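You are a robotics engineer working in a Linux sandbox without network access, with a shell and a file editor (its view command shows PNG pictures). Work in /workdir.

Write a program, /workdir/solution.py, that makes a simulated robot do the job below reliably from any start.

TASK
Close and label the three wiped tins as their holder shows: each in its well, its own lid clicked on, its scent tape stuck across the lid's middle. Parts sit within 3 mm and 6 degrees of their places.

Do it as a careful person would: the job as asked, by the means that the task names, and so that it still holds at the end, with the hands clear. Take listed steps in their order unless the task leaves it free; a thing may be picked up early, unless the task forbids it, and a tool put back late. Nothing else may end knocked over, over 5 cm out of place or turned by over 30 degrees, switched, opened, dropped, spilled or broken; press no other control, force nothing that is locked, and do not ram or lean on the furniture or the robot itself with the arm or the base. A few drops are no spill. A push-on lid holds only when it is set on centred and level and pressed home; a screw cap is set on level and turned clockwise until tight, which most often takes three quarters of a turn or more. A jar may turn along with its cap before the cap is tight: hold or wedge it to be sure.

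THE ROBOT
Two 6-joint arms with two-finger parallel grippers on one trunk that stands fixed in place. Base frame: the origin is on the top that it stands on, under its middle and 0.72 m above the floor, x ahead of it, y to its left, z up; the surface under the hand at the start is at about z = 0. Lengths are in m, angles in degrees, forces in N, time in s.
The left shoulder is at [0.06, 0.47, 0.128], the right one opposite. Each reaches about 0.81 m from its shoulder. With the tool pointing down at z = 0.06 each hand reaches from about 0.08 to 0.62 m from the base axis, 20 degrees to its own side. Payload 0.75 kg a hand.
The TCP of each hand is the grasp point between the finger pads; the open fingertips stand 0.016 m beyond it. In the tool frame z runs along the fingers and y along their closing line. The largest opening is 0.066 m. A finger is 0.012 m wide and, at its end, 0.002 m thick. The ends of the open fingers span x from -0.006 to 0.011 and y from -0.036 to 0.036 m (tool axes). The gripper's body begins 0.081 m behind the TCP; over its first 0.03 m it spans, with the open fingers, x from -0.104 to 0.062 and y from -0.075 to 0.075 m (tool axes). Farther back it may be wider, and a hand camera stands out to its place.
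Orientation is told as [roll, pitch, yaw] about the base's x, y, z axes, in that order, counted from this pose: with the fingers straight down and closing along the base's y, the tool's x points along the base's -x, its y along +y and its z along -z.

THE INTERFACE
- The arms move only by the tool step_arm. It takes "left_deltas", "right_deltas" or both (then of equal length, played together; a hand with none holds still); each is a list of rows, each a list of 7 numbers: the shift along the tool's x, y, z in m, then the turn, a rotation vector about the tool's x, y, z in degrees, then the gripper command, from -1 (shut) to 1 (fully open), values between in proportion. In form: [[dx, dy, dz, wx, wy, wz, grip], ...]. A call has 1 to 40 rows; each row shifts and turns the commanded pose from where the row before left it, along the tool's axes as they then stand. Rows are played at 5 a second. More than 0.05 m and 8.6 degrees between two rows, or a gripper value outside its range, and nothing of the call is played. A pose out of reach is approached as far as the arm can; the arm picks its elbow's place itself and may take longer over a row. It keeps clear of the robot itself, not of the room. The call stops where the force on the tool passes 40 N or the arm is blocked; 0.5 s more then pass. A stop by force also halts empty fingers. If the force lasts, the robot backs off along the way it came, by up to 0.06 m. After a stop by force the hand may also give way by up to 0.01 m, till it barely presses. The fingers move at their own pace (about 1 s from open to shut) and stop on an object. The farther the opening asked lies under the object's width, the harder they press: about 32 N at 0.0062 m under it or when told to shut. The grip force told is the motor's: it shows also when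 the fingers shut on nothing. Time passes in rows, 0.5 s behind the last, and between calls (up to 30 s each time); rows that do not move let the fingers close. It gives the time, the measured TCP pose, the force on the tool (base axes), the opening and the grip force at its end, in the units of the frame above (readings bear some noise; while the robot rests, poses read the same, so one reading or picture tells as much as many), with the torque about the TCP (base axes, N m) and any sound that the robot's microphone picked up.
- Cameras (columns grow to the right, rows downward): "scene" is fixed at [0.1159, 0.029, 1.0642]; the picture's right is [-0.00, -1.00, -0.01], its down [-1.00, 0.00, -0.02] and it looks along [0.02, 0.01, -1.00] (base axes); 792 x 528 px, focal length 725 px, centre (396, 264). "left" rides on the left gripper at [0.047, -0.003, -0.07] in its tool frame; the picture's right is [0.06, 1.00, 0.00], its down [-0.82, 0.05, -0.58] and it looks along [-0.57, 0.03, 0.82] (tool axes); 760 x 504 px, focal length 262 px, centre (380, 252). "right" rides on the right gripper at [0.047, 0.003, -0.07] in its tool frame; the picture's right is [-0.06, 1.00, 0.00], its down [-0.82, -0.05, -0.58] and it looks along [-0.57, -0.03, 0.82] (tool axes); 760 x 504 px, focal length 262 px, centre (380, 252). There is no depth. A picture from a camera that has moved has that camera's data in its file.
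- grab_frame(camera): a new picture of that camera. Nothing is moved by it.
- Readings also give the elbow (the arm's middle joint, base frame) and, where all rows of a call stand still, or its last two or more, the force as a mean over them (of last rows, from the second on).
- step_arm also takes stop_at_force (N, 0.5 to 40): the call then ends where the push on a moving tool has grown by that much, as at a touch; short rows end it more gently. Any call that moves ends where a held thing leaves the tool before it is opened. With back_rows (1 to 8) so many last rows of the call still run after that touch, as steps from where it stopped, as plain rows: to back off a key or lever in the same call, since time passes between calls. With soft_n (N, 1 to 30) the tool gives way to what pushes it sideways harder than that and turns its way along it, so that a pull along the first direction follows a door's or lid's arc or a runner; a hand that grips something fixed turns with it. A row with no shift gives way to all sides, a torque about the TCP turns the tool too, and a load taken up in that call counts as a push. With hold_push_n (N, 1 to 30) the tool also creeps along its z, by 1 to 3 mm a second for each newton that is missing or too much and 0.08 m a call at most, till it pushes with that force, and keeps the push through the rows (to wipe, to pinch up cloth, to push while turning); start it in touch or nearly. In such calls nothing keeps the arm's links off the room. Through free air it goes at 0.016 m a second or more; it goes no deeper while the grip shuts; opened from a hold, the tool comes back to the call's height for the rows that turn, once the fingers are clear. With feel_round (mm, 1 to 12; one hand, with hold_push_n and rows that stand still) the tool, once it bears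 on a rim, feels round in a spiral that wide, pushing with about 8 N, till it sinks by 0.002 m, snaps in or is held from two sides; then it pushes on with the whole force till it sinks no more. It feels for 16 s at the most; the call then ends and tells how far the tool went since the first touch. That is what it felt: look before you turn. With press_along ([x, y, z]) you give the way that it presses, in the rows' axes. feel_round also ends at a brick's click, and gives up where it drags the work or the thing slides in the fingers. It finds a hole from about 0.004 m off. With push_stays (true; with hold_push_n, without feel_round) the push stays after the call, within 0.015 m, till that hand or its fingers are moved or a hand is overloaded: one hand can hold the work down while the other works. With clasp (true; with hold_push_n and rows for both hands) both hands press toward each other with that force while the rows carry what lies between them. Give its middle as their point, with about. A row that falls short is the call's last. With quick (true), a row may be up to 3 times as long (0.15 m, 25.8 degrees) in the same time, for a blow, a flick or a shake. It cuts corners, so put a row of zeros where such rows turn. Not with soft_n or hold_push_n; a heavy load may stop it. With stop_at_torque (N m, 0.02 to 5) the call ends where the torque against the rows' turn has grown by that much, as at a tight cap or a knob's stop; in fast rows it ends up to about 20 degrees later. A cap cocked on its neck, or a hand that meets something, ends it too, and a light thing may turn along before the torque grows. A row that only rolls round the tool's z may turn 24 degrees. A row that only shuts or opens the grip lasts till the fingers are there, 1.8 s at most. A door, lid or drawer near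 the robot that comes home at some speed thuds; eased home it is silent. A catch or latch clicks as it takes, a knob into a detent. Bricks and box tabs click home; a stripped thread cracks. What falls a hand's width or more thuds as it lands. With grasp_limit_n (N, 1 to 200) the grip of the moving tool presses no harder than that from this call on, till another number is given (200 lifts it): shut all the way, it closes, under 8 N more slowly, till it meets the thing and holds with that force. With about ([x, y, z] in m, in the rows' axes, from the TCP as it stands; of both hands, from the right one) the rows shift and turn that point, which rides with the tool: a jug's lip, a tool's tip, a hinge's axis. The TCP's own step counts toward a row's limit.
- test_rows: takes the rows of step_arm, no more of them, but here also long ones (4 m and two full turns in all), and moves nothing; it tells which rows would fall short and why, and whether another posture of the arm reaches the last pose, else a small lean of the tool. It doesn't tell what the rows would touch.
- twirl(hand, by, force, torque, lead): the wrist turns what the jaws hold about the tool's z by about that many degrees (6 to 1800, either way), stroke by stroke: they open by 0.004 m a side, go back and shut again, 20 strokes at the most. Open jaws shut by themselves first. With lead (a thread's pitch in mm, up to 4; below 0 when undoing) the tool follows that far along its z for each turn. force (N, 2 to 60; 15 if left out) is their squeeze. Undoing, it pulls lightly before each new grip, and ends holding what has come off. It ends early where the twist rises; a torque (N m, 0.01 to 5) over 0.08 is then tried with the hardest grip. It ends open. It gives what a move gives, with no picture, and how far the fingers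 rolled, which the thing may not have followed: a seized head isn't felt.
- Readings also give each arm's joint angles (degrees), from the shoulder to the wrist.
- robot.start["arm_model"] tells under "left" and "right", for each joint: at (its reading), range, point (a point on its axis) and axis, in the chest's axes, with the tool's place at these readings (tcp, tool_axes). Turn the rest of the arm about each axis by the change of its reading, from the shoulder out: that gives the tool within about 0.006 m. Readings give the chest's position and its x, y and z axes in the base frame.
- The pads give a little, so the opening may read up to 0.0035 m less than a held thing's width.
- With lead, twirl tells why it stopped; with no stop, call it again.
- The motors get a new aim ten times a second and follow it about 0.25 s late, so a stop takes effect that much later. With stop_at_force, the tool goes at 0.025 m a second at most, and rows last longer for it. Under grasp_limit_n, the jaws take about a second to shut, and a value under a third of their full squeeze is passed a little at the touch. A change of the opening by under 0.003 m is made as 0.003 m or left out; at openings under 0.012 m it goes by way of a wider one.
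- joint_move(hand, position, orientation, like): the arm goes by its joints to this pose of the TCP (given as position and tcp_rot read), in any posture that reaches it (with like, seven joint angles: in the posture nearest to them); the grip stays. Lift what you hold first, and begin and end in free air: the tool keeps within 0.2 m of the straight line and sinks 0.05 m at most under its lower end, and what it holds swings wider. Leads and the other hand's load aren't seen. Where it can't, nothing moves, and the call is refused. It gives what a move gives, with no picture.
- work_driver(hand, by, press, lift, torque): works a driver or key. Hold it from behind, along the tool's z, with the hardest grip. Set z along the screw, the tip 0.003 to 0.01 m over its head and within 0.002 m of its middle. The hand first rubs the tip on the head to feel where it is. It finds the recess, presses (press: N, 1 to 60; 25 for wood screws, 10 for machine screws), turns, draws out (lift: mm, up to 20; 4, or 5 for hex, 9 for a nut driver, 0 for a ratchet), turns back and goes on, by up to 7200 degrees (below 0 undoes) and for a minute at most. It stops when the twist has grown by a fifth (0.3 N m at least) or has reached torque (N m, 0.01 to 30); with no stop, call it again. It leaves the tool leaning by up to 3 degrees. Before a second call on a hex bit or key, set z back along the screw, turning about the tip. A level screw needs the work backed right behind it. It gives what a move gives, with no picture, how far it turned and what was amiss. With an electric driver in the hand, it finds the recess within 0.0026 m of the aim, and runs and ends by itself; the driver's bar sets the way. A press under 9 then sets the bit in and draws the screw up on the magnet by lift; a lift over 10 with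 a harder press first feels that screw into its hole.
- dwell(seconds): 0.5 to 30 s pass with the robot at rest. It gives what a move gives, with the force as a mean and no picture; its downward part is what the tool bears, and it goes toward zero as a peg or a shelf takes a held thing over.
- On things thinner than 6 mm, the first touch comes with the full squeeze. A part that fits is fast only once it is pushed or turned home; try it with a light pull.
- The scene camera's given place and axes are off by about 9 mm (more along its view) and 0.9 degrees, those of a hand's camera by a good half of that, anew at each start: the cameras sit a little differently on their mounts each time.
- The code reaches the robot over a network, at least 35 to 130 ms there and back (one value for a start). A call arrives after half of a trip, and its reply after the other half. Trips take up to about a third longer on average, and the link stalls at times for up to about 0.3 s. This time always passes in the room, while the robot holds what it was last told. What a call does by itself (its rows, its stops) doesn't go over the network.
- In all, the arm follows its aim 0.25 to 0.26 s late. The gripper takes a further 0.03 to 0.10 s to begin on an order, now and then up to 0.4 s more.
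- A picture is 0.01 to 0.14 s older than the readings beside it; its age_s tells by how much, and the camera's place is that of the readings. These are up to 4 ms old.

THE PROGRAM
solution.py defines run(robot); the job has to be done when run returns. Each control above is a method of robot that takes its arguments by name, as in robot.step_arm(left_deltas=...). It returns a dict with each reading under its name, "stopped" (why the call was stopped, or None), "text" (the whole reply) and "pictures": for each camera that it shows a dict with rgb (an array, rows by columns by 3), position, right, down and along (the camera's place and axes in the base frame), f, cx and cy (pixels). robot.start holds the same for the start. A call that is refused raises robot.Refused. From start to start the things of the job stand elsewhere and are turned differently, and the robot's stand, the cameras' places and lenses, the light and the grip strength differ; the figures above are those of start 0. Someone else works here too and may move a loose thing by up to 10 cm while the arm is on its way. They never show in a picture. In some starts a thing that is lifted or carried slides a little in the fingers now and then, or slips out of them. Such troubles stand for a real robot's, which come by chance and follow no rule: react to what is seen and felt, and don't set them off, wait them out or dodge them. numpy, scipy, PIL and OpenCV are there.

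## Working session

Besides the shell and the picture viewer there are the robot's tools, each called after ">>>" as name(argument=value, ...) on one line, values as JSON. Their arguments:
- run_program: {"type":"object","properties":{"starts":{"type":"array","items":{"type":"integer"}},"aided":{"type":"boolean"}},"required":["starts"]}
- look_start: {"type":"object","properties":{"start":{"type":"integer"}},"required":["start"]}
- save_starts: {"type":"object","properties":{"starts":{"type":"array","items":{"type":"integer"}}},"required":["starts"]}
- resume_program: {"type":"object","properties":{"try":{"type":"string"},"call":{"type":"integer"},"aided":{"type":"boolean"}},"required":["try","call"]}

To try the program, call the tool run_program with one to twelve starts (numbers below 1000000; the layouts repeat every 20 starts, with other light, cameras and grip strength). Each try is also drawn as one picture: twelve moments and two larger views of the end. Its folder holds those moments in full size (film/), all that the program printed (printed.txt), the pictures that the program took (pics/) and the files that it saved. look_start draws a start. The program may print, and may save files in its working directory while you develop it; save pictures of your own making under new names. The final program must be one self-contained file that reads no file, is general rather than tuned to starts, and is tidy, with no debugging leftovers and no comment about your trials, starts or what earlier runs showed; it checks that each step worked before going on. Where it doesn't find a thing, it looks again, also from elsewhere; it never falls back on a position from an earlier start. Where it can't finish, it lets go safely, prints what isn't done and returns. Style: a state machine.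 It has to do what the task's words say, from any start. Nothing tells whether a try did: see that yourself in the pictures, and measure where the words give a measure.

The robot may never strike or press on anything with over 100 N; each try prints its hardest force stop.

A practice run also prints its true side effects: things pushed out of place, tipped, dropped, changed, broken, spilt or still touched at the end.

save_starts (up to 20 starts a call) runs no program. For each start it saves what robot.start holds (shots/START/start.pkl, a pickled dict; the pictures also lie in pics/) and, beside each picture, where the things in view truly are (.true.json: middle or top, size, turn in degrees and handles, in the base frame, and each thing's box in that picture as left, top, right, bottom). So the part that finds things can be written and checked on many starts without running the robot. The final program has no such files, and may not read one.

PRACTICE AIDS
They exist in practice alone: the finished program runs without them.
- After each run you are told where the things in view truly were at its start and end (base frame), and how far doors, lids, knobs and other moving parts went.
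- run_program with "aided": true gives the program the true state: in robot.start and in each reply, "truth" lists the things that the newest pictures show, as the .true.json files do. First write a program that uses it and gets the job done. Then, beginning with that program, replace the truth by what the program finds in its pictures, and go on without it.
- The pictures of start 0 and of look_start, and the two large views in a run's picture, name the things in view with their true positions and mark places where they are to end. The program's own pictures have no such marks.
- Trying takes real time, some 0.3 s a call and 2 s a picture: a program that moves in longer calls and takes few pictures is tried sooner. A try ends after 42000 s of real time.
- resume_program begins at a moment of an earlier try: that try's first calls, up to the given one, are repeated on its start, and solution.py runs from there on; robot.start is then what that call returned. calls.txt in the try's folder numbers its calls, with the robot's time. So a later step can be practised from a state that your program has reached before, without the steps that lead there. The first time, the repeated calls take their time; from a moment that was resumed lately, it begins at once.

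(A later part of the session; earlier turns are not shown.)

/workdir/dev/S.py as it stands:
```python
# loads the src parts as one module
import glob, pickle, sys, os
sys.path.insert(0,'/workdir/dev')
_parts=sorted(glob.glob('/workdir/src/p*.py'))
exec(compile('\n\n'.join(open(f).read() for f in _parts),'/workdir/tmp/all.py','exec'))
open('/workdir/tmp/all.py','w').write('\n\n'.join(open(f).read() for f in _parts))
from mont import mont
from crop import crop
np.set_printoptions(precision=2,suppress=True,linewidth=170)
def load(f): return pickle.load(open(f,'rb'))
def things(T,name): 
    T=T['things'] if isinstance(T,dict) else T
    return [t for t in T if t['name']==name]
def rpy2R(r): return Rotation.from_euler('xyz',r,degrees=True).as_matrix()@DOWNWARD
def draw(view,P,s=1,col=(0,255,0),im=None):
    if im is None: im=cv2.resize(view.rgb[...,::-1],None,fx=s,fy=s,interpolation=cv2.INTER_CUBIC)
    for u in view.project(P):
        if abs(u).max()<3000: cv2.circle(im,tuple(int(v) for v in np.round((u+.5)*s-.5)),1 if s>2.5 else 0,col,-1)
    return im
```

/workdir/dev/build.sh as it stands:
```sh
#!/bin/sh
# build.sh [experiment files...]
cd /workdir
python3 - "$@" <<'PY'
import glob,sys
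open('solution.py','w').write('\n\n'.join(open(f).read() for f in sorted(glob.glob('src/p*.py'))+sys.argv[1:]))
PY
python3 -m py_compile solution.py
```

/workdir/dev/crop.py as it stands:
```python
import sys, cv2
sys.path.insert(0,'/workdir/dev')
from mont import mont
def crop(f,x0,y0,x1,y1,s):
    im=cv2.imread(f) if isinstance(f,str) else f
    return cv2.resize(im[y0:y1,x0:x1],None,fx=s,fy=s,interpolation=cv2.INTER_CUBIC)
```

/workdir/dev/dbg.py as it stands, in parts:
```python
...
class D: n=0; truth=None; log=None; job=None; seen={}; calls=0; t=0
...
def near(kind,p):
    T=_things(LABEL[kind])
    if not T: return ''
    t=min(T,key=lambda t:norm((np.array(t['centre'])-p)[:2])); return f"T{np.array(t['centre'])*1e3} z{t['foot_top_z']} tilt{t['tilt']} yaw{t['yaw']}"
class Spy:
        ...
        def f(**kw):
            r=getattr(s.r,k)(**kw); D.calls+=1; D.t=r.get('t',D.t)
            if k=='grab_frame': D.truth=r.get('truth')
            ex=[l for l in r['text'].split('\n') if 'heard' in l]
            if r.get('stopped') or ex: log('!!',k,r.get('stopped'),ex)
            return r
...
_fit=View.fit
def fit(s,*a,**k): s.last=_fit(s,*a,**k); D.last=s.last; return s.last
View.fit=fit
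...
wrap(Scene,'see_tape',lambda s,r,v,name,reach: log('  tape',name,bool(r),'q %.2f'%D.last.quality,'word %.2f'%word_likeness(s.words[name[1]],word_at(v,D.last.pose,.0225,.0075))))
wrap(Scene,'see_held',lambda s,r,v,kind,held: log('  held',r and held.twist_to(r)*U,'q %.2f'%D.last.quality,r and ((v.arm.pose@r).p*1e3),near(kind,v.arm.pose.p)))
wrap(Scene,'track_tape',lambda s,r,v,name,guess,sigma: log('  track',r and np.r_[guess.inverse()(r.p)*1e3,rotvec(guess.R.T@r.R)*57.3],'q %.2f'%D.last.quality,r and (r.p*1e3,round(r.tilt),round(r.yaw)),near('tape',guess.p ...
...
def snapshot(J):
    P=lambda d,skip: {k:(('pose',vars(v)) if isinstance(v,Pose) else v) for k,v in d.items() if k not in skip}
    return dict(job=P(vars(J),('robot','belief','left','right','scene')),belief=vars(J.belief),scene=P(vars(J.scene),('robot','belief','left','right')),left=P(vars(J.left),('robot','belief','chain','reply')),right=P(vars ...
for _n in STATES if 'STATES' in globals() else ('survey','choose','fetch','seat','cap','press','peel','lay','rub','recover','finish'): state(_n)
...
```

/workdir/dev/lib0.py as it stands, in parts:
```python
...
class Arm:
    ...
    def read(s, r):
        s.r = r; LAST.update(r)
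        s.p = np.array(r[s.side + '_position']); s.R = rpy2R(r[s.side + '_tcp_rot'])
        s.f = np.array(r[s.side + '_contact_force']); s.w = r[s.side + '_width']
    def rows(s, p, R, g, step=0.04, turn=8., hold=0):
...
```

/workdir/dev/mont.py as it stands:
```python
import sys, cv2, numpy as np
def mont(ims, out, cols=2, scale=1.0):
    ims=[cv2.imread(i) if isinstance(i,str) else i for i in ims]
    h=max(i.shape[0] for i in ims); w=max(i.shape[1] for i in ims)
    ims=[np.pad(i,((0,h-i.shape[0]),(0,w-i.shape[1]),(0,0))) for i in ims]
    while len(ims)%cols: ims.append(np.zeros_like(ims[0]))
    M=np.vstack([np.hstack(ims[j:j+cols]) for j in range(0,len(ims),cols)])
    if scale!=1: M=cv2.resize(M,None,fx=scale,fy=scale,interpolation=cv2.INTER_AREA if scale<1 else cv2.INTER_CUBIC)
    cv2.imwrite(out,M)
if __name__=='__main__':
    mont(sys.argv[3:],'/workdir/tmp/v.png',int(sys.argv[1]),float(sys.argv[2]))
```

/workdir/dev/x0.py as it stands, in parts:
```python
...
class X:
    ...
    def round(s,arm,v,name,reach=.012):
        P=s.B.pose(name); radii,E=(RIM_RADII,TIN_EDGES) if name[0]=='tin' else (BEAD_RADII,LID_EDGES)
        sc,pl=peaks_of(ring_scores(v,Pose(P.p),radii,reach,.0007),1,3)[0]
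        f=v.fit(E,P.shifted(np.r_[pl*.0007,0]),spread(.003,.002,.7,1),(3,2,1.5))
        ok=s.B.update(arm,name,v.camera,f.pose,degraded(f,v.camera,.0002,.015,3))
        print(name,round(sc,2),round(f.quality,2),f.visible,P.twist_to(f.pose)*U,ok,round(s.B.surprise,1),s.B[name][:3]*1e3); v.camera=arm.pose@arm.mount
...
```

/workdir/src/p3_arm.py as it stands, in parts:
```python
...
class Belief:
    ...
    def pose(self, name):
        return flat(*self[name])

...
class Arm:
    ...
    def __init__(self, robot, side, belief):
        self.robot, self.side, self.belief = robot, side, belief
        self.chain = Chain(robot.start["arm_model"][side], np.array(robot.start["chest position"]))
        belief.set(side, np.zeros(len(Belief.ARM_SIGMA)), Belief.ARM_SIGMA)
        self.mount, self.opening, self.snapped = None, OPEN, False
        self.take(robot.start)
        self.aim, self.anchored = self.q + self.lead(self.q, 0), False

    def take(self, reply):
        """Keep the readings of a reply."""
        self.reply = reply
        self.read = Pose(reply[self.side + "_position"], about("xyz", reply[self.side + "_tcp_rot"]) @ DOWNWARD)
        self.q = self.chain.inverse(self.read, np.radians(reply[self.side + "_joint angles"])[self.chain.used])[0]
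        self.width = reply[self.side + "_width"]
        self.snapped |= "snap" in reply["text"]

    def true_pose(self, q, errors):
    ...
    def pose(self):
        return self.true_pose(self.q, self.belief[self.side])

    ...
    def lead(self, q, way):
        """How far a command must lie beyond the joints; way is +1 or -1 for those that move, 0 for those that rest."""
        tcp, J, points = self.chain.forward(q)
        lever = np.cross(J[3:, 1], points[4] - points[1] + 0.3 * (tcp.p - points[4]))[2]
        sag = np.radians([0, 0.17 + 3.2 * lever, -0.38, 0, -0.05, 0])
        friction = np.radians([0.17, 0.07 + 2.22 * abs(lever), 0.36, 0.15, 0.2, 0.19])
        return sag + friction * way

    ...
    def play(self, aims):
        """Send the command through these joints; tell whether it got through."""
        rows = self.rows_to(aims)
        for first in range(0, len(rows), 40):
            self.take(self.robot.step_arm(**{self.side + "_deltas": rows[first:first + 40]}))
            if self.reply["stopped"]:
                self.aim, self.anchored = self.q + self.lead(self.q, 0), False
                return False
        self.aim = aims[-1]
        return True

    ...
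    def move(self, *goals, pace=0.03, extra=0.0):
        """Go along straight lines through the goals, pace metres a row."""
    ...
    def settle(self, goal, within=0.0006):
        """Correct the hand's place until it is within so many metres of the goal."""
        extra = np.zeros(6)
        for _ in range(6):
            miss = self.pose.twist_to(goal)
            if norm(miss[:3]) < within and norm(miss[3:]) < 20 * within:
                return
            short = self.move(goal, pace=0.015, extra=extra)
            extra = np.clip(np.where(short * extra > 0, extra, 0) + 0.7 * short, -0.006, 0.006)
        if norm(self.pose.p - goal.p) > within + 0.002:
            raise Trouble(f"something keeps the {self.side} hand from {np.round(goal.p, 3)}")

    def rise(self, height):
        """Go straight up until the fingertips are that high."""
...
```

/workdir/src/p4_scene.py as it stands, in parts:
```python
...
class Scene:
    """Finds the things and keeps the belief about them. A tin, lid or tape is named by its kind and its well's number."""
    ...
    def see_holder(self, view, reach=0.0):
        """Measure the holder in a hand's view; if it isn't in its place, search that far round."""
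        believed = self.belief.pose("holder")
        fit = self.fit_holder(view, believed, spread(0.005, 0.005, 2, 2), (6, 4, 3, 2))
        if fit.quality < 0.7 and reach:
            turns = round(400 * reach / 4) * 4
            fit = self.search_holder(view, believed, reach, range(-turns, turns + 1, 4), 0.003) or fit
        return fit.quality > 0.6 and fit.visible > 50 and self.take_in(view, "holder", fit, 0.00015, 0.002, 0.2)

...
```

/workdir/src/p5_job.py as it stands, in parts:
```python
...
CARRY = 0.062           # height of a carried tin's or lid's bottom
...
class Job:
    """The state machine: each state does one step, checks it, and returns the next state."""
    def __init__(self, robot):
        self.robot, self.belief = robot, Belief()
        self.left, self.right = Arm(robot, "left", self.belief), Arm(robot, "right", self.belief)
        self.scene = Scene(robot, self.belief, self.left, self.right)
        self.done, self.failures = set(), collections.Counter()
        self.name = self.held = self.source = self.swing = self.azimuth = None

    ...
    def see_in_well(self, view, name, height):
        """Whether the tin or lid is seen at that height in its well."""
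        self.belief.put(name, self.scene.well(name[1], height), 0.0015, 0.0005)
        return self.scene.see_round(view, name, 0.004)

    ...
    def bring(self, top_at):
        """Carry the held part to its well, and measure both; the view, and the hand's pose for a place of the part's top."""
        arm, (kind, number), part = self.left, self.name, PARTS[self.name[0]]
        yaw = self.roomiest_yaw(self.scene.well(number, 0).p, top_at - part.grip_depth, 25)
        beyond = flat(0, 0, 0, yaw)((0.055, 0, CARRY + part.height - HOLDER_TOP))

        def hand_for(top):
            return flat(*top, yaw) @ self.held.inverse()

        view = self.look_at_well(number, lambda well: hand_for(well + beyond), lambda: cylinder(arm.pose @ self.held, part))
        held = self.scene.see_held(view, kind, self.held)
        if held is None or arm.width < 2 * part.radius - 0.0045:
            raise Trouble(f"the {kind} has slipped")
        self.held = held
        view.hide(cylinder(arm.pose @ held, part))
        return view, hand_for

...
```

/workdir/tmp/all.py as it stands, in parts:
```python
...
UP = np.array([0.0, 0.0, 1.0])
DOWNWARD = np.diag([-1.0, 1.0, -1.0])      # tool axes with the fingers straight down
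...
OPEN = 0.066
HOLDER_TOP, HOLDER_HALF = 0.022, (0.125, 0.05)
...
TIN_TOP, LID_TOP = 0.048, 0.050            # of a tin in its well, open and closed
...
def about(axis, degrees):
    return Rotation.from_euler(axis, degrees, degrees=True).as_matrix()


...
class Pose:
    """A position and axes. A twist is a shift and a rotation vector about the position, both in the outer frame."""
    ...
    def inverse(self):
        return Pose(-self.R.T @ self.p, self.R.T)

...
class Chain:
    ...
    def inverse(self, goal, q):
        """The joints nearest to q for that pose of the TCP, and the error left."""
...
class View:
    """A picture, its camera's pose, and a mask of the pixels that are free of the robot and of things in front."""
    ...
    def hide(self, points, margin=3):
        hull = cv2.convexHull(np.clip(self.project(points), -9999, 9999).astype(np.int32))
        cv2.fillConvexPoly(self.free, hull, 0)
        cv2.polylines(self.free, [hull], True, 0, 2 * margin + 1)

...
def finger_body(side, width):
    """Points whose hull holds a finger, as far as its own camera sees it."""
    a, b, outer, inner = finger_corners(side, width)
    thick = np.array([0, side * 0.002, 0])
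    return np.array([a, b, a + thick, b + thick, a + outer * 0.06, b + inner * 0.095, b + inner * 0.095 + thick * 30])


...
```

```bash
cd /workdir && awk '/== peel/{f=1} f' runs/016_start0/log.txt | grep -v "upd holder\|holder True" | cut -c1-260 | head -42; grep -n "cap ('lid', 2)" -A12 runs/016_start0/log.txt | grep -v view | cut -c1-170 | head -20
```

```text
[503 566s] == peel ('tape', 0)
[510 577s] view 99 peel_find_tapes
[512 579s] view 100 peel_find_tapes
[514 582s] view 101 peel_find_tapes
[514 582s]   upd ('tape', 0) True surprise 0.8 [ 255.1 -179.2   70.3] T[ 253. -180.   70.] z[0.07, 0.071] tilt0 yaw5.0
[514 582s]   upd ('tape', 1) True surprise 0.8 [253.8 -83.   70.3] T[249. -84.  70.] z[0.07, 0.071] tilt0 yaw-2.0
[514 582s]   upd ('tape', 2) True surprise 0.9 [ 254.4 -131.1   70.3] T[ 251. -132.   70.] z[0.07, 0.071] tilt0 yaw3.0
[516 588s] view 102 peel
[516 588s]   upd ('tape', 0) True surprise 1.2 [ 255.3 -179.2   70.3] T[ 253. -180.   70.] z[0.07, 0.071] tilt0 yaw5.0
[516 588s]   tape ('tape', 0) True q 0.93 word 0.45
[518 589s] view 103 peel
[518 589s]   upd ('tape', 0) True surprise 1.3 [ 255.3 -179.3   70.3] T[ 253. -180.   70.] z[0.07, 0.071] tilt0 yaw5.0
[518 589s]   tape ('tape', 0) True q 0.90 word 0.88
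[532 604s]   grip right 0 0.0 30.2 [ 241.9 -179.7   73.6]
[534 607s] view 104 peel
[534 607s] == lay ('tape', 0)
[536 610s] view 105 lay_look_at_well
[536 610s]   upd ('lid', 0) True surprise 0.7 [280.7 187.   50. ] T[272. 186.  44.] z[0.038, 0.05] tilt0 yaw68.0
[536 610s]   round ('lid', 0) True q 0.65 90 [280.6 187.   50.6]
[536 610s]   plan (0.1, 45, 45) swing 0
[538 614s] view 106 lay
[538 614s]   upd ('lid', 0) True surprise 0.3 [280.7 187.   50.1] T[272. 186.  44.] z[0.038, 0.05] tilt0 yaw68.0
[538 614s]   round ('lid', 0) True q 0.77 90 [280.7 186.9  50.2]
[540 618s] view 107 lay
[540 618s]   track [ 1.1 -2.   1.2 -1.9 -0.1  0. ] q 0.82 (array([292.8, 192.6,  75.5]), 51, 45) T[283. 191.  76.] z[0.058, 0.095] tilt51 yaw45.0 lid [280.7 187.   50.1] T[272. 186.  44.] z[0.038, 0.05] tilt0 yaw68.0
[546 624s] TROUBLE lay something keeps the right hand from [0.3 0.2 0.1]
[546 624s] == recover ('tape', 0)
[547 625s]   grip left 0.066 0.0659 0.1 [301.8 208.2 104. ]
[549 627s] == peel ('tape', 0)
[556 642s] view 108 peel_find_tapes
[558 644s] view 109 peel_find_tapes
[560 646s] view 110 peel_find_tapes
[562 649s] view 111 peel_find_tapes
[564 651s] view 112 peel_find_tapes
[566 654s] view 113 peel_find_tapes
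[568 656s] view 114 peel_find_tapes
[568 656s] TROUBLE peel the tapes aren't to be found
[568 656s] == recover ('tape', 0)
[569 658s]   grip left 0.066 0.0659 0.0 [237.7 419.9 199.4]
[569 658s] == peel ('tape', 0)
[574 665s] view 115 peel_find_tapes
[576 667s] view 116 peel_find_tapes
407:[477 536s] == cap ('lid', 2)
409-[479 540s]   holder False q 0.99 47
411-[481 541s]   upd holder True surprise 1.0 [270.1 106.   22. ] T[263. 105.  11.] z[0.0, 0.022] tilt0 yaw-88.0
412-[481 541s]   holder True q 0.95 113
413-[481 541s]   held [ 0.1 -0.1 -0.6 -0.2 -0.7 -0. ] q 0.35 [333.8  50.1 105.3] T[328.  50.  98.] z[0.092, 0.105] tilt0 yaw-46.0
414-[481 541s]   upd ('tin', 2) True surprise 1.0 [284.8  25.2  48.1] T[279.  24.  29.] z[0.01, 0.048] tilt0 yaw-33.0
415-[481 541s]   round ('tin', 2) True q 0.81 55 [284.9  25.1  49. ]
416-[488 550s]   grip left 0.066 0.0659 0.0 [285.8  25.   42.2]
418-[491 552s]   upd ('lid', 2) True surprise 0.4 [285.   25.2  51.7] T[279.  24.  45.] z[0.039, 0.051] tilt0 yaw-46.0
419-[491 552s]   round ('lid', 2) True q 0.79 90 [285.1  25.2  51.9]
```

```bash
cd /workdir && sed -n '538,548p' runs/016_start0/calls.txt | cut -c1-420; grep -n "something keeps" -B8 runs/016_start0/log.txt | cut -c1-200 | sed -n 10,30p; cat > dev/V.py <<'E'
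from S import *
def lv(f):
    d=load(f); p=dict(d['pic'])
    if p['rgb'].ndim<3: p['rgb']=cv2.imdecode(p['rgb'],1)
    v=View(p); v.camera=Pose(**d['cam']); v.tool=Pose(**d['tool']); v.d=d
    if d.get('mount'):
        for side in (-1,1): v.hide(v.tool(finger_body(side,d['width'])),4)
    return v
def vf(run,n): return glob.glob(f'/workdir/runs/{run}*/{int(n):03d}_*.pkl')[0]
if __name__=='__main__':
    # V.py run cols scale x0 y0 x1 y1 n...
    a=sys.argv; b=list(map(int,a[4:8])); s=float(a[3])
    mont([cv2.resize(lv(vf(*(n.split(':') if ':' in n else (a[1],n)))).rgb[b[1]:b[3],b[0]:b[2],::-1],None,fx=s,fy=s,interpolation=cv2.INTER_CUBIC if s>1 else cv2.INTER_AREA) for n in a[8:]],'/workdir/tmp/v.png',int(a[2]))
E
python3 dev/V.py 016 3 0.62 0 0 760 504 99 100 101 102 103 107
```

```text
538 614.0 s grab_frame
539 617.8 s step_arm
540 617.9 s grab_frame
541 619.0 s step_arm
542 620.0 s step_arm
543 621.0 s step_arm
544 621.9 s step_arm
545 622.9 s step_arm
546 623.9 s step_arm
547 625.3 s step_arm
548 626.4 s step_arm
--
503-[623 732s]   grip left 0.066 0.0659 0.1 [238.9 420.8 199. ]
504-[623 732s] == peel ('tape', 1)
505-[626 738s] view 136 peel
506-[626 738s]   upd ('tape', 1) True surprise 0.9 [254.  -83.1  70.3] T[249. -84.  70.] z[0.07, 0.071] tilt0 yaw-2.0
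507-[626 738s]   tape ('tape', 1) True q 0.86 word 0.98
508-[628 739s] view 137 peel
509-[628 739s]   upd ('tape', 1) True surprise 1.2 [253.9 -83.2  70.3] T[249. -84.  70.] z[0.07, 0.071] tilt0 yaw-2.0
510-[628 739s]   tape ('tape', 1) True q 0.88 word 0.95
511:[641 753s] TROUBLE peel something keeps the right hand from [ 0.2 -0.1  0.1]
--
573-[740 887s]   plan (0.1, 45, 45) swing 0
574-[742 891s] view 170 lay
575-[742 891s]   upd ('lid', 2) True surprise 0.8 [284.3  26.4  50.2] T[279.  25.  44.] z[0.038, 0.05] tilt0 yaw-46.0
576-[742 891s]   round ('lid', 2) True q 0.83 90 [284.4  26.7  51.2]
577-[744 894s] view 171 lay
578-[744 894s]   track [-0.3 -1.8  1.1 -1.7 -0.3 -0.1] q 0.87 (array([295. ,  32.8,  80. ]), 50, 44) T[289.  32.  79.] z[0.061, 0.098] tilt50 yaw45.0 lid [284.3  26.4  50.2] T[279.  25.  44.] z[0.038,
579-[751 900s] view 172 lay
580-[751 900s]   track [-0.3 -0.   0.6 -0.6  0.3  0.1] q 0.93 (array([292.,  34.,  79.]), 50, 45) T[286.  32.  78.] z[0.06, 0.096] tilt50 yaw46.0 lid [284.3  26.4  50.2] T[279.  25.  44.] z[0.038, 0.0
581:[757 907s] TROUBLE lay something keeps the right hand from [0.3 0.  0.1]
```

View /workdir/tmp/v.png

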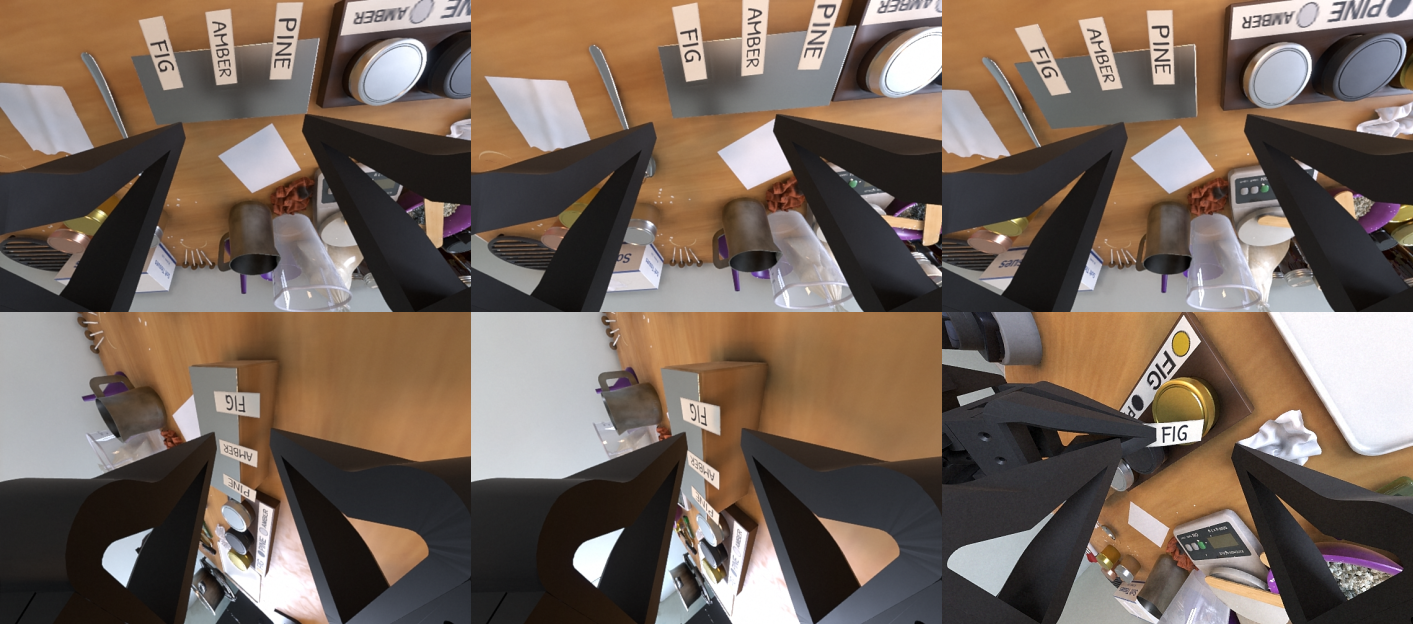

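```bash
cd /workdir && python3 - <<'E'
s=open('src/p3_arm.py').read()
s=s.replace('''            self.take(self.robot.step_arm(**{self.side + "_deltas": rows[first:first + 40]}))
            if self.reply["stopped"]:
                self.aim, self.anchored = self.q + self.lead(self.q, 0), False
                return False
''','''            reply = self.robot.step_arm(**{self.side + "_deltas": rows[first:first + 40]})
            for arm in (self, self.other):
                arm.take(reply)
                if reply["stopped"]:      # the robot then commands both hands to where they are
                    arm.aim, arm.anchored = arm.q, False
            if reply["stopped"]:
                return False
''')
s=s.replace("self.mount, self.opening, self.snapped = None, OPEN, False","self.other, self.mount, self.opening, self.snapped = None, None, OPEN, False")
s=s.replace('''        self.snapped |= "snap" in reply["text"]
''','''        self.snapped |= "snap" in reply["text"]
''')
s=s.replace('''> within + 0.002:
''','''> within + 0.002:
            self.anchored = False
''')
open('src/p3_arm.py','w').write(s)
s=open('src/p5_job.py').read()
s=s.replace('''        self.scene = Scene(''','''        self.left.other, self.right.other = self.right, self.left
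        self.scene = Scene(''')
open('src/p5_job.py','w').write(s)
s=open('dev/dbg.py').read()
s=s.replace("('robot','belief','chain','reply')","('robot','belief','chain','reply','other')")
s=s.replace("def fit(s,*a,**k): s.last=_fit(s,*a,**k); D.last=s.last; return s.last","def fit(s,*a,**k): D.last=_fit(s,*a,**k); D.fits=getattr(D,'fits',[])[-3:]+[D.last]; return D.last")
s=s.replace("'q %.2f'%D.last.quality,r and ((v.arm.pose@r).p*1e3)","'q %.2f'%max(f.quality for f in D.fits),r and ((v.arm.pose@r).p*1e3)")
open('dev/dbg.py','w').write(s)
E
ls runs/016_start0/state_01*; cat > dev/e11.py <<'E'
RESUME='/workdir/runs/016_start0/state_0134_cap.pkl'
def cap(s):
    arm,tin=s.left,('tin',s.name[1]); out=[]
    trials=[(m,e) for e in ((0,0),(1.5,0),(-1.5,0),(0,1.5),(0,-1.5),(1.5,1.5),(-1.5,-1.5),(0,2.5),(2.5,0),(-2.5,0)) for m in ('hook',)]+[('straight',e) for e in ((0,0),(0,0),(0,0),(.7,0),(-.7,0),(0,.7),(0,-.7))]
    for mode,e in trials:
        view,hand_for=s.bring(LID_TOP); s.see_in_well(view,tin,TIN_TOP)
        H=hand_for(s.belief.pose(tin).p+UP*.002); F=(H@s.held)@Pose((e[0]/1e3,e[1]/1e3,0))
        def lid(out,depth,tilt): return F@Pose((.0275+out,0,-.002-depth),about('y',tilt))@Pose((-.0275,0,.012))@s.held.inverse()
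        def rep(tag):
            s.robot.grab_frame(camera='left'); P=F.inverse()@arm.pose@s.held
            print(' ',tag,P.p*1e3,arm.reply['left_contact_force'],near('lid',F.p),'tin',near('tin',F.p)[:-8])
        print(mode,e,'held tilt %.1f'%Pose(R=s.held.R@DOWNWARD).tilt)
        if mode=='hook':
            arm.move(lid(.0025,-.012,12)); arm.settle(lid(.0025,-.003,12))
            arm.move(lid(.0025,.004,12),pace=.002); arm.move(lid(-.0013,.004,12),pace=.001)
            arm.move(lid(-.0013,.004,0),lid(0,.007,0),pace=.003); rep('level')
        else:
            arm.move(lid(0,-.012,0)); arm.settle(lid(0,-.002,0),.0004); arm.move(lid(0,.006,0),pace=.002); rep('down')
        arm.rise(.07)
    r=arm.reply; print(r['text'][:900]); return None
Job.cap=cap
E
dev/build.sh dev/dbg.py dev/e11.py
```

```text
runs/016_start0/state_0105_seat.pkl
runs/016_start0/state_0119_fetch.pkl
runs/016_start0/state_0134_cap.pkl
runs/016_start0/state_0150_recover.pkl
runs/016_start0/state_0153_fetch.pkl
runs/016_start0/state_0180_cap.pkl
runs/016_start0/state_0199_recover.pkl
```

>>> resume_program(try="016_start0", call=134, aided=true)

```text
start 0: the program crashed; ended at 239 s after 63 calls; force stops 0; side effects: wiped gold lid is still touched; picture: runs/017_start0/film.png
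truly, at the start (base frame, m): tin holder middle [0.263, 0.105, 0.011], turned -88.0 degrees; wiped tin middle [0.339, 0.393, 0.023], turned -86.0 degrees; scent tape middle [0.253, -0.18, 0.07], turned 5.0 degrees; wiped tin middle [0.344, 0.317, 0.023], turned -86.0 degrees; scent tape middle [0.249, -0.084, 0.07], turned -2.0 degrees; wiped tin middle [0.334, 0.469, 0.023], turned -86.0 degrees; scent tape middle [0.251, -0.132, 0.07], turned 3.0 degrees; push lid middle [0.264, 0.312, 0.01], turned -86.0 degrees; push lid middle [0.254, 0.464, 0.01], turned -86.0 degrees; push lid middle [0.259, 0.388, 0.01], turned -86.0 degrees; tape block middle [0.278, -0.131, 0.035], turned -88.0 degrees; paper tissue middle [0.415, -0.087, 0.0], its own corners [[0.343, -0.074, 0.0], [0.397, -0.158, 0.0], [0.487, -0.101, 0.0], [0.433, -0.017, 0.0]], 100% lying open; crumpled tissue middle [0.355, 0.224, 0.009], its own corners [[0.328, 0.26, 0.006], [0.334, 0.197, 0.0], [0.382, 0.194, 0.0], [0.376, 0.249, 0.001]], 61% lying open; scale light button middle [0.462, 0.033, 0.024], slid to -0.0 (shut 0.0, open 0.001); lighter middle [0.444, 0.268, 0.006], turned -60.0 degrees; scale tare button middle [0.46, 0.05, 0.024], slid to -0.0 (shut 0.0, open 0.001)
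truly, at the end (base frame, m): tin holder middle [0.263, 0.105, 0.011], turned -88.0 degrees; wiped tin middle [0.271, 0.185, 0.029], turned -16.0 degrees; scent tape middle [0.253, -0.18, 0.07], turned 5.0 degrees; wiped tin middle [0.276, 0.105, 0.029], turned -32.0 degrees; scent tape middle [0.249, -0.084, 0.07], turned -2.0 degrees; wiped tin middle [0.279, 0.024, 0.029], turned -33.0 degrees; scent tape middle [0.251, -0.132, 0.07], turned 3.0 degrees; push lid middle [0.321, 0.208, 0.158], turned -18.0 degrees; push lid middle [0.254, 0.464, 0.01], turned -86.0 degrees; push lid middle [0.259, 0.388, 0.01], turned -86.0 degrees; crumpled tissue middle [0.355, 0.224, 0.009], its own corners [[0.328, 0.26, 0.006], [0.334, 0.197, 0.0], [0.382, 0.194, 0.0], [0.376, 0.249, 0.001]], 61% lying open; lighter middle [0.444, 0.268, 0.006], turned -60.0 degrees; fresh tissue middle [0.329, -0.4, 0.001], its own corners [[0.28, -0.345, 0.001], [0.27, -0.444, 0.0], [0.373, -0.455, 0.0], [0.382, -0.356, 0.0]], 100% lying open; scale power button middle [0.457, 0.067, 0.024], slid to -0.0 (shut 0.0, open 0.001); wooden stick middle [0.536, 0.228, 0.046], turned -148.0 degrees; enamel tray middle [0.299, 0.39, 0.005], turned -86.0 degrees
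truly, parts that move: scale light button slides from 0 (shut) to 1 (open) mm: -0 at the start, -0 to -0 on the way, -0 at the end; scale tare button slides from 0 (shut) to 1 (open) mm: -0 at the start, -0 to -0 on the way, -0 at the end; lighter button slides from 0 (shut) to 4 (open) mm: -0 at the start, -0 to -0 on the way, -0 at the end; scale power button slides from 0 (shut) to 1 (open) mm: -0 at the start, -0 to -0 on the way, -0 at the end
hook (0, 0) held tilt 0.6
  level [0.3 0.2 2.8] [1.0, -2.5, 4.7] T[273. 186.  46.] z[0.039, 0.052] tilt1 yaw-17.0 tin T[273. 186.  29.] z[0.01, 0.048] tilt0 
hook (1.5, 0) held tilt 0.6
  level [ 1.1 -1.6  8.1] [0.0, -2.0, 13.9] T[277. 186.  51.] z[0.037, 0.065] tilt11 yaw-19.0 tin T[273. 185.  29.] z[0.01, 0.048] tilt0 
hook (-1.5, 0) held tilt 8.6
  level [-0.6 -0.7  2.4] [-0.3, -2.4, 4.3] T[272. 185.  46.] z[0.038, 0.054] tilt2 yaw-18.0 tin T[272. 185.  29.] z[0.01, 0.048] tilt0 
cap: the holder isn't to be seen
Traceback (most recent call last):
  File "solution.py", line 1417, in run
    J.run(); log('end',sorted(J.done),dict(J.failures))
    ~~~~~^^
  File "solution.py", line 992, in run
    state = state()
  File "solution.py", line 1402, in g
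    if name!='choose': log('==',name,s.name); pickle.dump(snapshot(s),open(f'state_{D.calls:04d}_{name}.pkl','wb'))
                                              ~~~~~~~~~~~^^^^^^^^^^^^^^^^^^^^^^^^^^^^^^^^^^^^^^^^^^^^^^^^^^^^^^^^^^
_pickle.PicklingError: Can't pickle <class '<run_path>.Job'>: import of module '<run_path>' failed
```

```bash
cd /workdir && grep "holder" runs/017_start0/log.txt | cut -c1-150 | tail -12; python3 dev/V.py 017 3 0.6 0 0 760 504 $(ls runs/017_start0/*.pkl | xargs -n1 basename | grep -v state | cut -c1-3 | tail -4 | head -3)
```

```text
[153 190s]   holder False q 0.99 39
[155 192s]   holder False q 0.99 48
[157 193s]   upd holder True surprise 0.7 [271.4 105.6  22. ] T[263. 105.  11.] z[0.0, 0.022] tilt0 yaw-88.0
[157 193s]   holder True q 0.98 59
[172 213s]   holder False q 0.99 40
[174 214s]   holder False q 0.96 47
[176 215s]   upd holder True surprise 0.6 [271.1 105.3  22. ] T[263. 105.  11.] z[0.0, 0.022] tilt0 yaw-88.0
[176 215s]   holder True q 0.98 60
[191 235s]   holder False q 0.99 33
[193 236s]   holder False q 0.99 43
[195 237s]   holder False q 0.99 46
[197 239s]   holder False q 0.99 50
```

View /workdir/tmp/v.png

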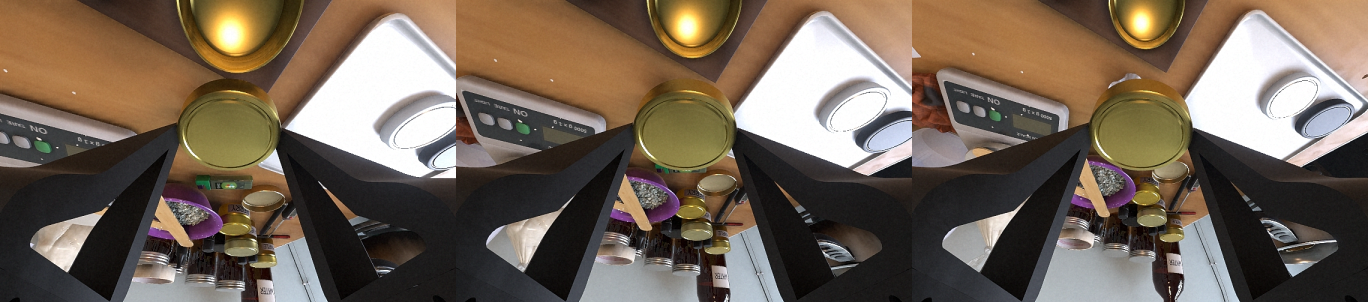

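```bash
cd /workdir && python3 - <<'E'
s=open('src/p4_scene.py').read()
s=s.replace("fit.visible > 50 and self.take_in","fit.visible > 25 and self.take_in")
open('src/p4_scene.py','w').write(s)
s=open('src/p5_job.py').read()
s=s.replace("(0.055, 0, CARRY + part.height - HOLDER_TOP)","(0.045, 0, 0.095 + part.grip_depth - HOLDER_TOP)")
open('src/p5_job.py','w').write(s)
s=open('dev/dbg.py').read()
s=s.replace("for k,v in d.items() if k not in skip}","for k,v in d.items() if k not in skip and not callable(v) or isinstance(v,Pose)}")
open('dev/dbg.py','w').write(s)
s=open('dev/e11.py').read()
s=s.replace("lid(.0025","lid(.003").replace("-.0013","-.0027").replace("(0,0),(0,0),(0,0),(.7,0),(-.7,0),(0,.7),(0,-.7)","(0,0),(0,0),(0,0),(0,0)").replace("P.p*1e3,arm.reply['left_contact_force'],","P.p*1e3,round(arm.reply['left_contact_force'][2]),").replace("[:-8])","[:-25],near('holder',F.p)[:12])").replace("r=arm.reply; print(r['text'][:900]); ","")
open('dev/e11.py','w').write(s)
E
dev/build.sh dev/dbg.py dev/e11.py
```

```text
(no output)
```

>>> resume_program(try="016_start0", call=134, aided=true)

```text
start 0: the program ran to its end; ended at 1889 s after 1312 calls; force stops 0; side effects: wiped silver lid is still touched; picture: runs/018_start0/film.png
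truly, at the start (base frame, m): tin holder middle [0.263, 0.105, 0.011], turned -88.0 degrees; wiped tin middle [0.339, 0.393, 0.023], turned -86.0 degrees; scent tape middle [0.253, -0.18, 0.07], turned 5.0 degrees; wiped tin middle [0.344, 0.317, 0.023], turned -86.0 degrees; scent tape middle [0.249, -0.084, 0.07], turned -2.0 degrees; wiped tin middle [0.334, 0.469, 0.023], turned -86.0 degrees; scent tape middle [0.251, -0.132, 0.07], turned 3.0 degrees; push lid middle [0.264, 0.312, 0.01], turned -86.0 degrees; push lid middle [0.254, 0.464, 0.01], turned -86.0 degrees; push lid middle [0.259, 0.388, 0.01], turned -86.0 degrees; tape block middle [0.278, -0.131, 0.035], turned -88.0 degrees; paper tissue middle [0.415, -0.087, 0.0], its own corners [[0.343, -0.074, 0.0], [0.397, -0.158, 0.0], [0.487, -0.101, 0.0], [0.433, -0.017, 0.0]], 100% lying open; crumpled tissue middle [0.355, 0.224, 0.009], its own corners [[0.328, 0.26, 0.006], [0.334, 0.197, 0.0], [0.382, 0.194, 0.0], [0.376, 0.249, 0.001]], 61% lying open; scale light button middle [0.462, 0.033, 0.024], slid to -0.0 (shut 0.0, open 0.001); lighter middle [0.444, 0.268, 0.006], turned -60.0 degrees; scale tare button middle [0.46, 0.05, 0.024], slid to -0.0 (shut 0.0, open 0.001)
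truly, at the end (base frame, m): tin holder middle [0.256, 0.085, 0.011], turned -87.0 degrees; wiped tin middle [0.263, 0.165, 0.029], turned 8.0 degrees; scent tape middle [0.253, -0.18, 0.07], turned 5.0 degrees; wiped tin middle [0.269, 0.087, 0.029], turned -29.0 degrees; scent tape middle [0.249, -0.084, 0.07], turned -2.0 degrees; wiped tin middle [0.274, 0.005, 0.029], turned -118.0 degrees; scent tape middle [0.251, -0.132, 0.07], turned 3.0 degrees; push lid middle [0.269, 0.3, 0.01], turned -89.0 degrees; push lid middle [0.265, 0.458, 0.01], turned -81.0 degrees; push lid middle [0.271, 0.023, 0.079], turned 11.0 degrees; tape block middle [0.278, -0.131, 0.035], turned -88.0 degrees; scale tare button middle [0.46, 0.05, 0.024], slid to -0.0 (shut 0.0, open 0.001); scale power button middle [0.457, 0.067, 0.024], slid to -0.0 (shut 0.0, open 0.001); scale light button middle [0.462, 0.033, 0.024], slid to -0.0 (shut 0.0, open 0.001); paper tissue middle [0.415, -0.087, 0.0], its own corners [[0.343, -0.074, 0.0], [0.397, -0.158, 0.0], [0.487, -0.101, 0.0], [0.433, -0.017, 0.0]], 100% lying open; crumpled tissue middle [0.355, 0.224, 0.009], its own corners [[0.328, 0.26, 0.006], [0.334, 0.197, 0.0], [0.382, 0.194, 0.0], [0.376, 0.249, 0.001]], 61% lying open
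truly, parts that move: scale light button slides from 0 (shut) to 1 (open) mm: -0 at the start, -0 to -0 on the way, -0 at the end; scale tare button slides from 0 (shut) to 1 (open) mm: -0 at the start, -0 to -0 on the way, -0 at the end; lighter button slides from 0 (shut) to 4 (open) mm: -0 at the start, -0 to -0 on the way, -0 at the end; scale power button slides from 0 (shut) to 1 (open) mm: -0 at the start, -0 to -0 on the way, -0 at the end; thermometer power button slides from 0 (shut) to 1 (open) mm: -0 at the start, -0 to -0 on the way, -0 at the end; thermometer hold button slides from 0 (shut) to 1 (open) mm: -0 at the start, -0 to -0 on the way, -0 at the end
0.7 -0.4 11.9] 2 T[273.  24.  54.] z[0.047, 0.061] tilt2 yaw11.0 tin T[274.   5.  29.] z[0. T[256.  85. 
hook (-1.5, -1.5) held tilt 3.9
  level [ 0.4 -0.2 12. ] 3 T[274.  19.  54.] z[0.047, 0.061] tilt2 yaw11.0 tin T[274.   5.  29.] z[0. T[256.  85. 
hook (0, 2.5) held tilt 3.8
  level [ 1.5 -0.3 11.8] 6 T[272.  24.  54.] z[0.046, 0.061] tilt3 yaw11.0 tin T[274.   5.  29.] z[0. T[256.  85. 
hook (2.5, 0) held tilt 4.2
cap: something keeps the left hand from [0.3 0.  0.1]
hook (0, 0) held tilt 0.1
  level [ 0.3 -2.9 11.6] 5 T[275.  20.  54.] z[0.046, 0.061] tilt3 yaw11.0 tin T[274.   5.  29.] z[0. T[256.  85. 
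hook (1.5, 0) held tilt 0.9
  level [-0.2 -2.2 11.9] 3 T[275.  22.  54.] z[0.046, 0.061] tilt2 yaw11.0 tin T[274.   5.  29.] z[0. T[256.  85. 
hook (-1.5, 0) held tilt 1.5
  level [ 0.4 -2.3 12.2] 4 T[274.  20.  54.] z[0.047, 0.061] tilt2 yaw11.0 tin T[274.   5.  29.] z[0. T[256.  85. 
hook (0, 1.5) held tilt 1.6
  level [ 1.4 -2.5 12.2] 1 T[274.  23.  54.] z[0.047, 0.061] tilt2 yaw11.0 tin T[274.   5.  29.] z[0. T[256.  85. 
hook (0, -1.5) held tilt 2.0
  level [ 0.7 -1.7 12.3] 5 T[276.  21.  54.] z[0.047, 0.061] tilt2 yaw11.0 tin T[274.   5.  29.] z[0. T[256.  85. 
hook (1.5, 1.5) held tilt 2.2
  level [ 0.6 -2.1 12.1] 4 T[275.  23.  54.] z[0.046, 0.061] tilt2 yaw11.0 tin T[274.   5.  29.] z[0.0 T[256.  85. 
hook (-1.5, -1.5) held tilt 2.6
  level [ 0.2 -1.9 11.8] 4 T[275.  19.  54.] z[0.047, 0.061] tilt2 yaw11.0 tin T[274.   4.  29.] z[0.0 T[256.  85. 
hook (0, 2.5) held tilt 2.8
  level [ 1.2 -2.8 12.2] 4 T[274.  22.  54.] z[0.047, 0.061] tilt2 yaw11.0 tin T[274.   5.  29.] z[0.0 T[256.  85. 
hook (2.5, 0) held tilt 2.6
  level [-0.8 -1.3 11.8] 2 T[275.  22.  54.] z[0.047, 0.061] tilt2 yaw11.0 tin T[273.   5.  29.] z[0.0 T[256.  85. 
hook (-2.5, 0) held tilt 2.6
  level [ 1.6 -1.3 12.2] 3 T[273.  20.  54.] z[0.047, 0.061] tilt2 yaw11.0 tin T[273.   5.  29.] z[0.0 T[256.  85. 
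straight (0, 0) held tilt 2.6
  down [ 0.1  0.2 12. ] 17 T[272.  22.  54.] z[0.047, 0.06] tilt1 yaw11.0 tin T[274.   4.  29.] z[0.0 T[256.  85. 
straight (0, 0) held tilt 2.7
  down [-0.6 -0.  11.9] 16 T[272.  20.  54.] z[0.047, 0.06] tilt1 yaw11.0 tin T[274.   4.  29.] z[0.0 T[256.  85. 
straight (0, 0) held tilt 2.8
  down [ 0.  -0.5 11.9] 17 T[273.  20.  54.] z[0.047, 0.06] tilt2 yaw11.0 tin T[274.   4.  29.] z[0.0 T[256.  85. 
straight (0, 0) held tilt 2.8
  down [-0.5 -0.1 12. ] 15 T[272.  20.  54.] z[0.047, 0.061] tilt2 yaw11.0 tin T[274.   5.  29.] z[0.0 T[256.  85.
```

```bash
cd /workdir && head -44 runs/018_start0/printed.txt | cut -c1-140; grep -n "TROUBLE\|!!" runs/018_start0/log.txt | cut -c1-160 | head -20
```

```text
hook (0, 0) held tilt 0.9
  level [ 0.4 -1.4  3.1] 5 T[274. 184.  46.] z[0.039, 0.052] tilt1 yaw-17.0 tin T[273. 184.  29.] z[0. T[262. 105. 
hook (1.5, 0) held tilt 0.7
  level [-1.  -0.6  9.5] 18 T[274. 184.  53.] z[0.045, 0.061] tilt3 yaw-18.0 tin T[273. 184.  29.] z[0.0 T[262. 104. 
hook (-1.5, 0) held tilt 1.2
  level [-0.3 -0.5  2.9] 5 T[272. 183.  46.] z[0.039, 0.053] tilt1 yaw-18.0 tin T[272. 183.  29.] z[0. T[262. 104. 
hook (0, 1.5) held tilt 1.9
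  level [-0.1 -1.1  3.3] 4 T[273. 184.  46.] z[0.039, 0.053] tilt1 yaw-17.0 tin T[272. 184.  29.] z[0. T[262. 104. 
hook (0, -1.5) held tilt 2.2
  level [ 0.  -0.1  9.6] 22 T[274. 183.  53.] z[0.045, 0.061] tilt3 yaw-18.0 tin T[273. 183.  29.] z[0.0 T[262. 104. 
hook (1.5, 1.5) held tilt 3.8
  level [-0.5 -2.9  9.5] 19 T[275. 182.  53.] z[0.046, 0.06] tilt2 yaw-19.0 tin T[273. 183.  29.] z[0. T[262. 104. 
hook (-1.5, -1.5) held tilt 4.9
  level [-0.1 -4.6 13. ] 24 T[274. 177.  56.] z[0.049, 0.062] tilt1 yaw-18.0 tin T[272. 182.  29.] z[0. T[262. 103. 
hook (0, 2.5) held tilt 5.1
  level [-0.5 -1.8  2.8] 4 T[272. 183.  46.] z[0.039, 0.052] tilt1 yaw-18.0 tin T[271. 182.  29.] z[0. T[262. 103. 
hook (2.5, 0) held tilt 5.3
  level [-1.4 -1.6  8.7] 16 T[274. 182.  52.] z[0.044, 0.06] tilt3 yaw-19.0 tin T[273. 181.  29.] z[0.0 T[262. 102. 
hook (-2.5, 0) held tilt 7.5
  level [ 0.5 -1.4  3.2] 4 T[272. 180.  46.] z[0.039, 0.053] tilt1 yaw-19.0 tin T[272. 180.  29.] z[0 T[261. 100. 
straight (0, 0) held tilt 8.0
cap: something keeps the left hand from [0.3 0.2 0.1]
hook (0, 0) held tilt 0.7
  level [ 0.1 -1.7  3.8] 5 T[273. 178.  46.] z[0.039, 0.052] tilt1 yaw-20.0 tin T[272. 178.  29.] z[0 T[262.  99. 
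hook (1.5, 0) held tilt 0.8
  level [-0.1 -1.   9.2] 15 T[273. 179.  52.] z[0.042, 0.063] tilt6 yaw-20.0 tin T[271. 178.  29.] z[0. T[262.  99. 
hook (-1.5, 0) held tilt 4.4
  level [-0.1 -1.2  3.1] 5 T[271. 177.  45.] z[0.038, 0.052] tilt2 yaw-19.0 tin T[270. 177.  29.] z[0 T[261.  98. 
hook (0, 1.5) held tilt 4.6
  level [ 0.8 -1.   3. ] 4 T[271. 178.  45.] z[0.039, 0.052] tilt1 yaw-19.0 tin T[271. 178.  29.] z[ T[261.  97. 
hook (0, -1.5) held tilt 4.6
  level [ 1.4 -3.1 11.8] 21 T[274. 175.  54.] z[0.047, 0.061] tilt1 yaw-19.0 tin T[271. 176.  29.] z[0 T[261.  97. 
hook (1.5, 1.5) held tilt 4.6
  level [-0.4 -3.4 11. ] 20 T[273. 176.  54.] z[0.046, 0.061] tilt2 yaw-19.0 tin T[271. 176.  29.] z[0 T[261.  96. 
hook (-1.5, -1.5) held tilt 5.7
  level [ 1.5 -3.5 11.6] 25 T[273. 172.  54.] z[0.048, 0.061] tilt1 yaw-19.0 tin T[270. 173.  29.] z[ T[260.  94. 
hook (0, 2.5) held tilt 5.4
  level [-0.7 -3.1  3.7] 5 T[270. 173.  46.] z[0.039, 0.053] tilt2 yaw-19.0 tin T[269. 173.  29.] z[ T[260.  93. 
hook (2.5, 0) held tilt 5.6
  level [-0.8 -4.5 12.2] 19 T[274. 170.  55.] z[0.048, 0.062] tilt2 yaw-19.0 tin T[271. 171.  29.] z[ T[261.  91. 
hook (-2.5, 0) held tilt 5.6
  level [-0.  -3.7  3.6] 4 T[270. 167.  46.] z[0.039, 0.053] tilt2 yaw-19.0 tin T[270. 167.  29.] z[ T[261.  87. 
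straight (0, 0) held tilt 5.7
  down [-1.4 -3.1 12.8] 23 T[272. 165.  55.] z[0.048, 0.062] tilt1 yaw-4.0 tin T[271. 167.  29.] z[ T[261.  87. 
381:[933 1232s] TROUBLE fetch something keeps the left hand from [0.3 0.5 0. ]
```

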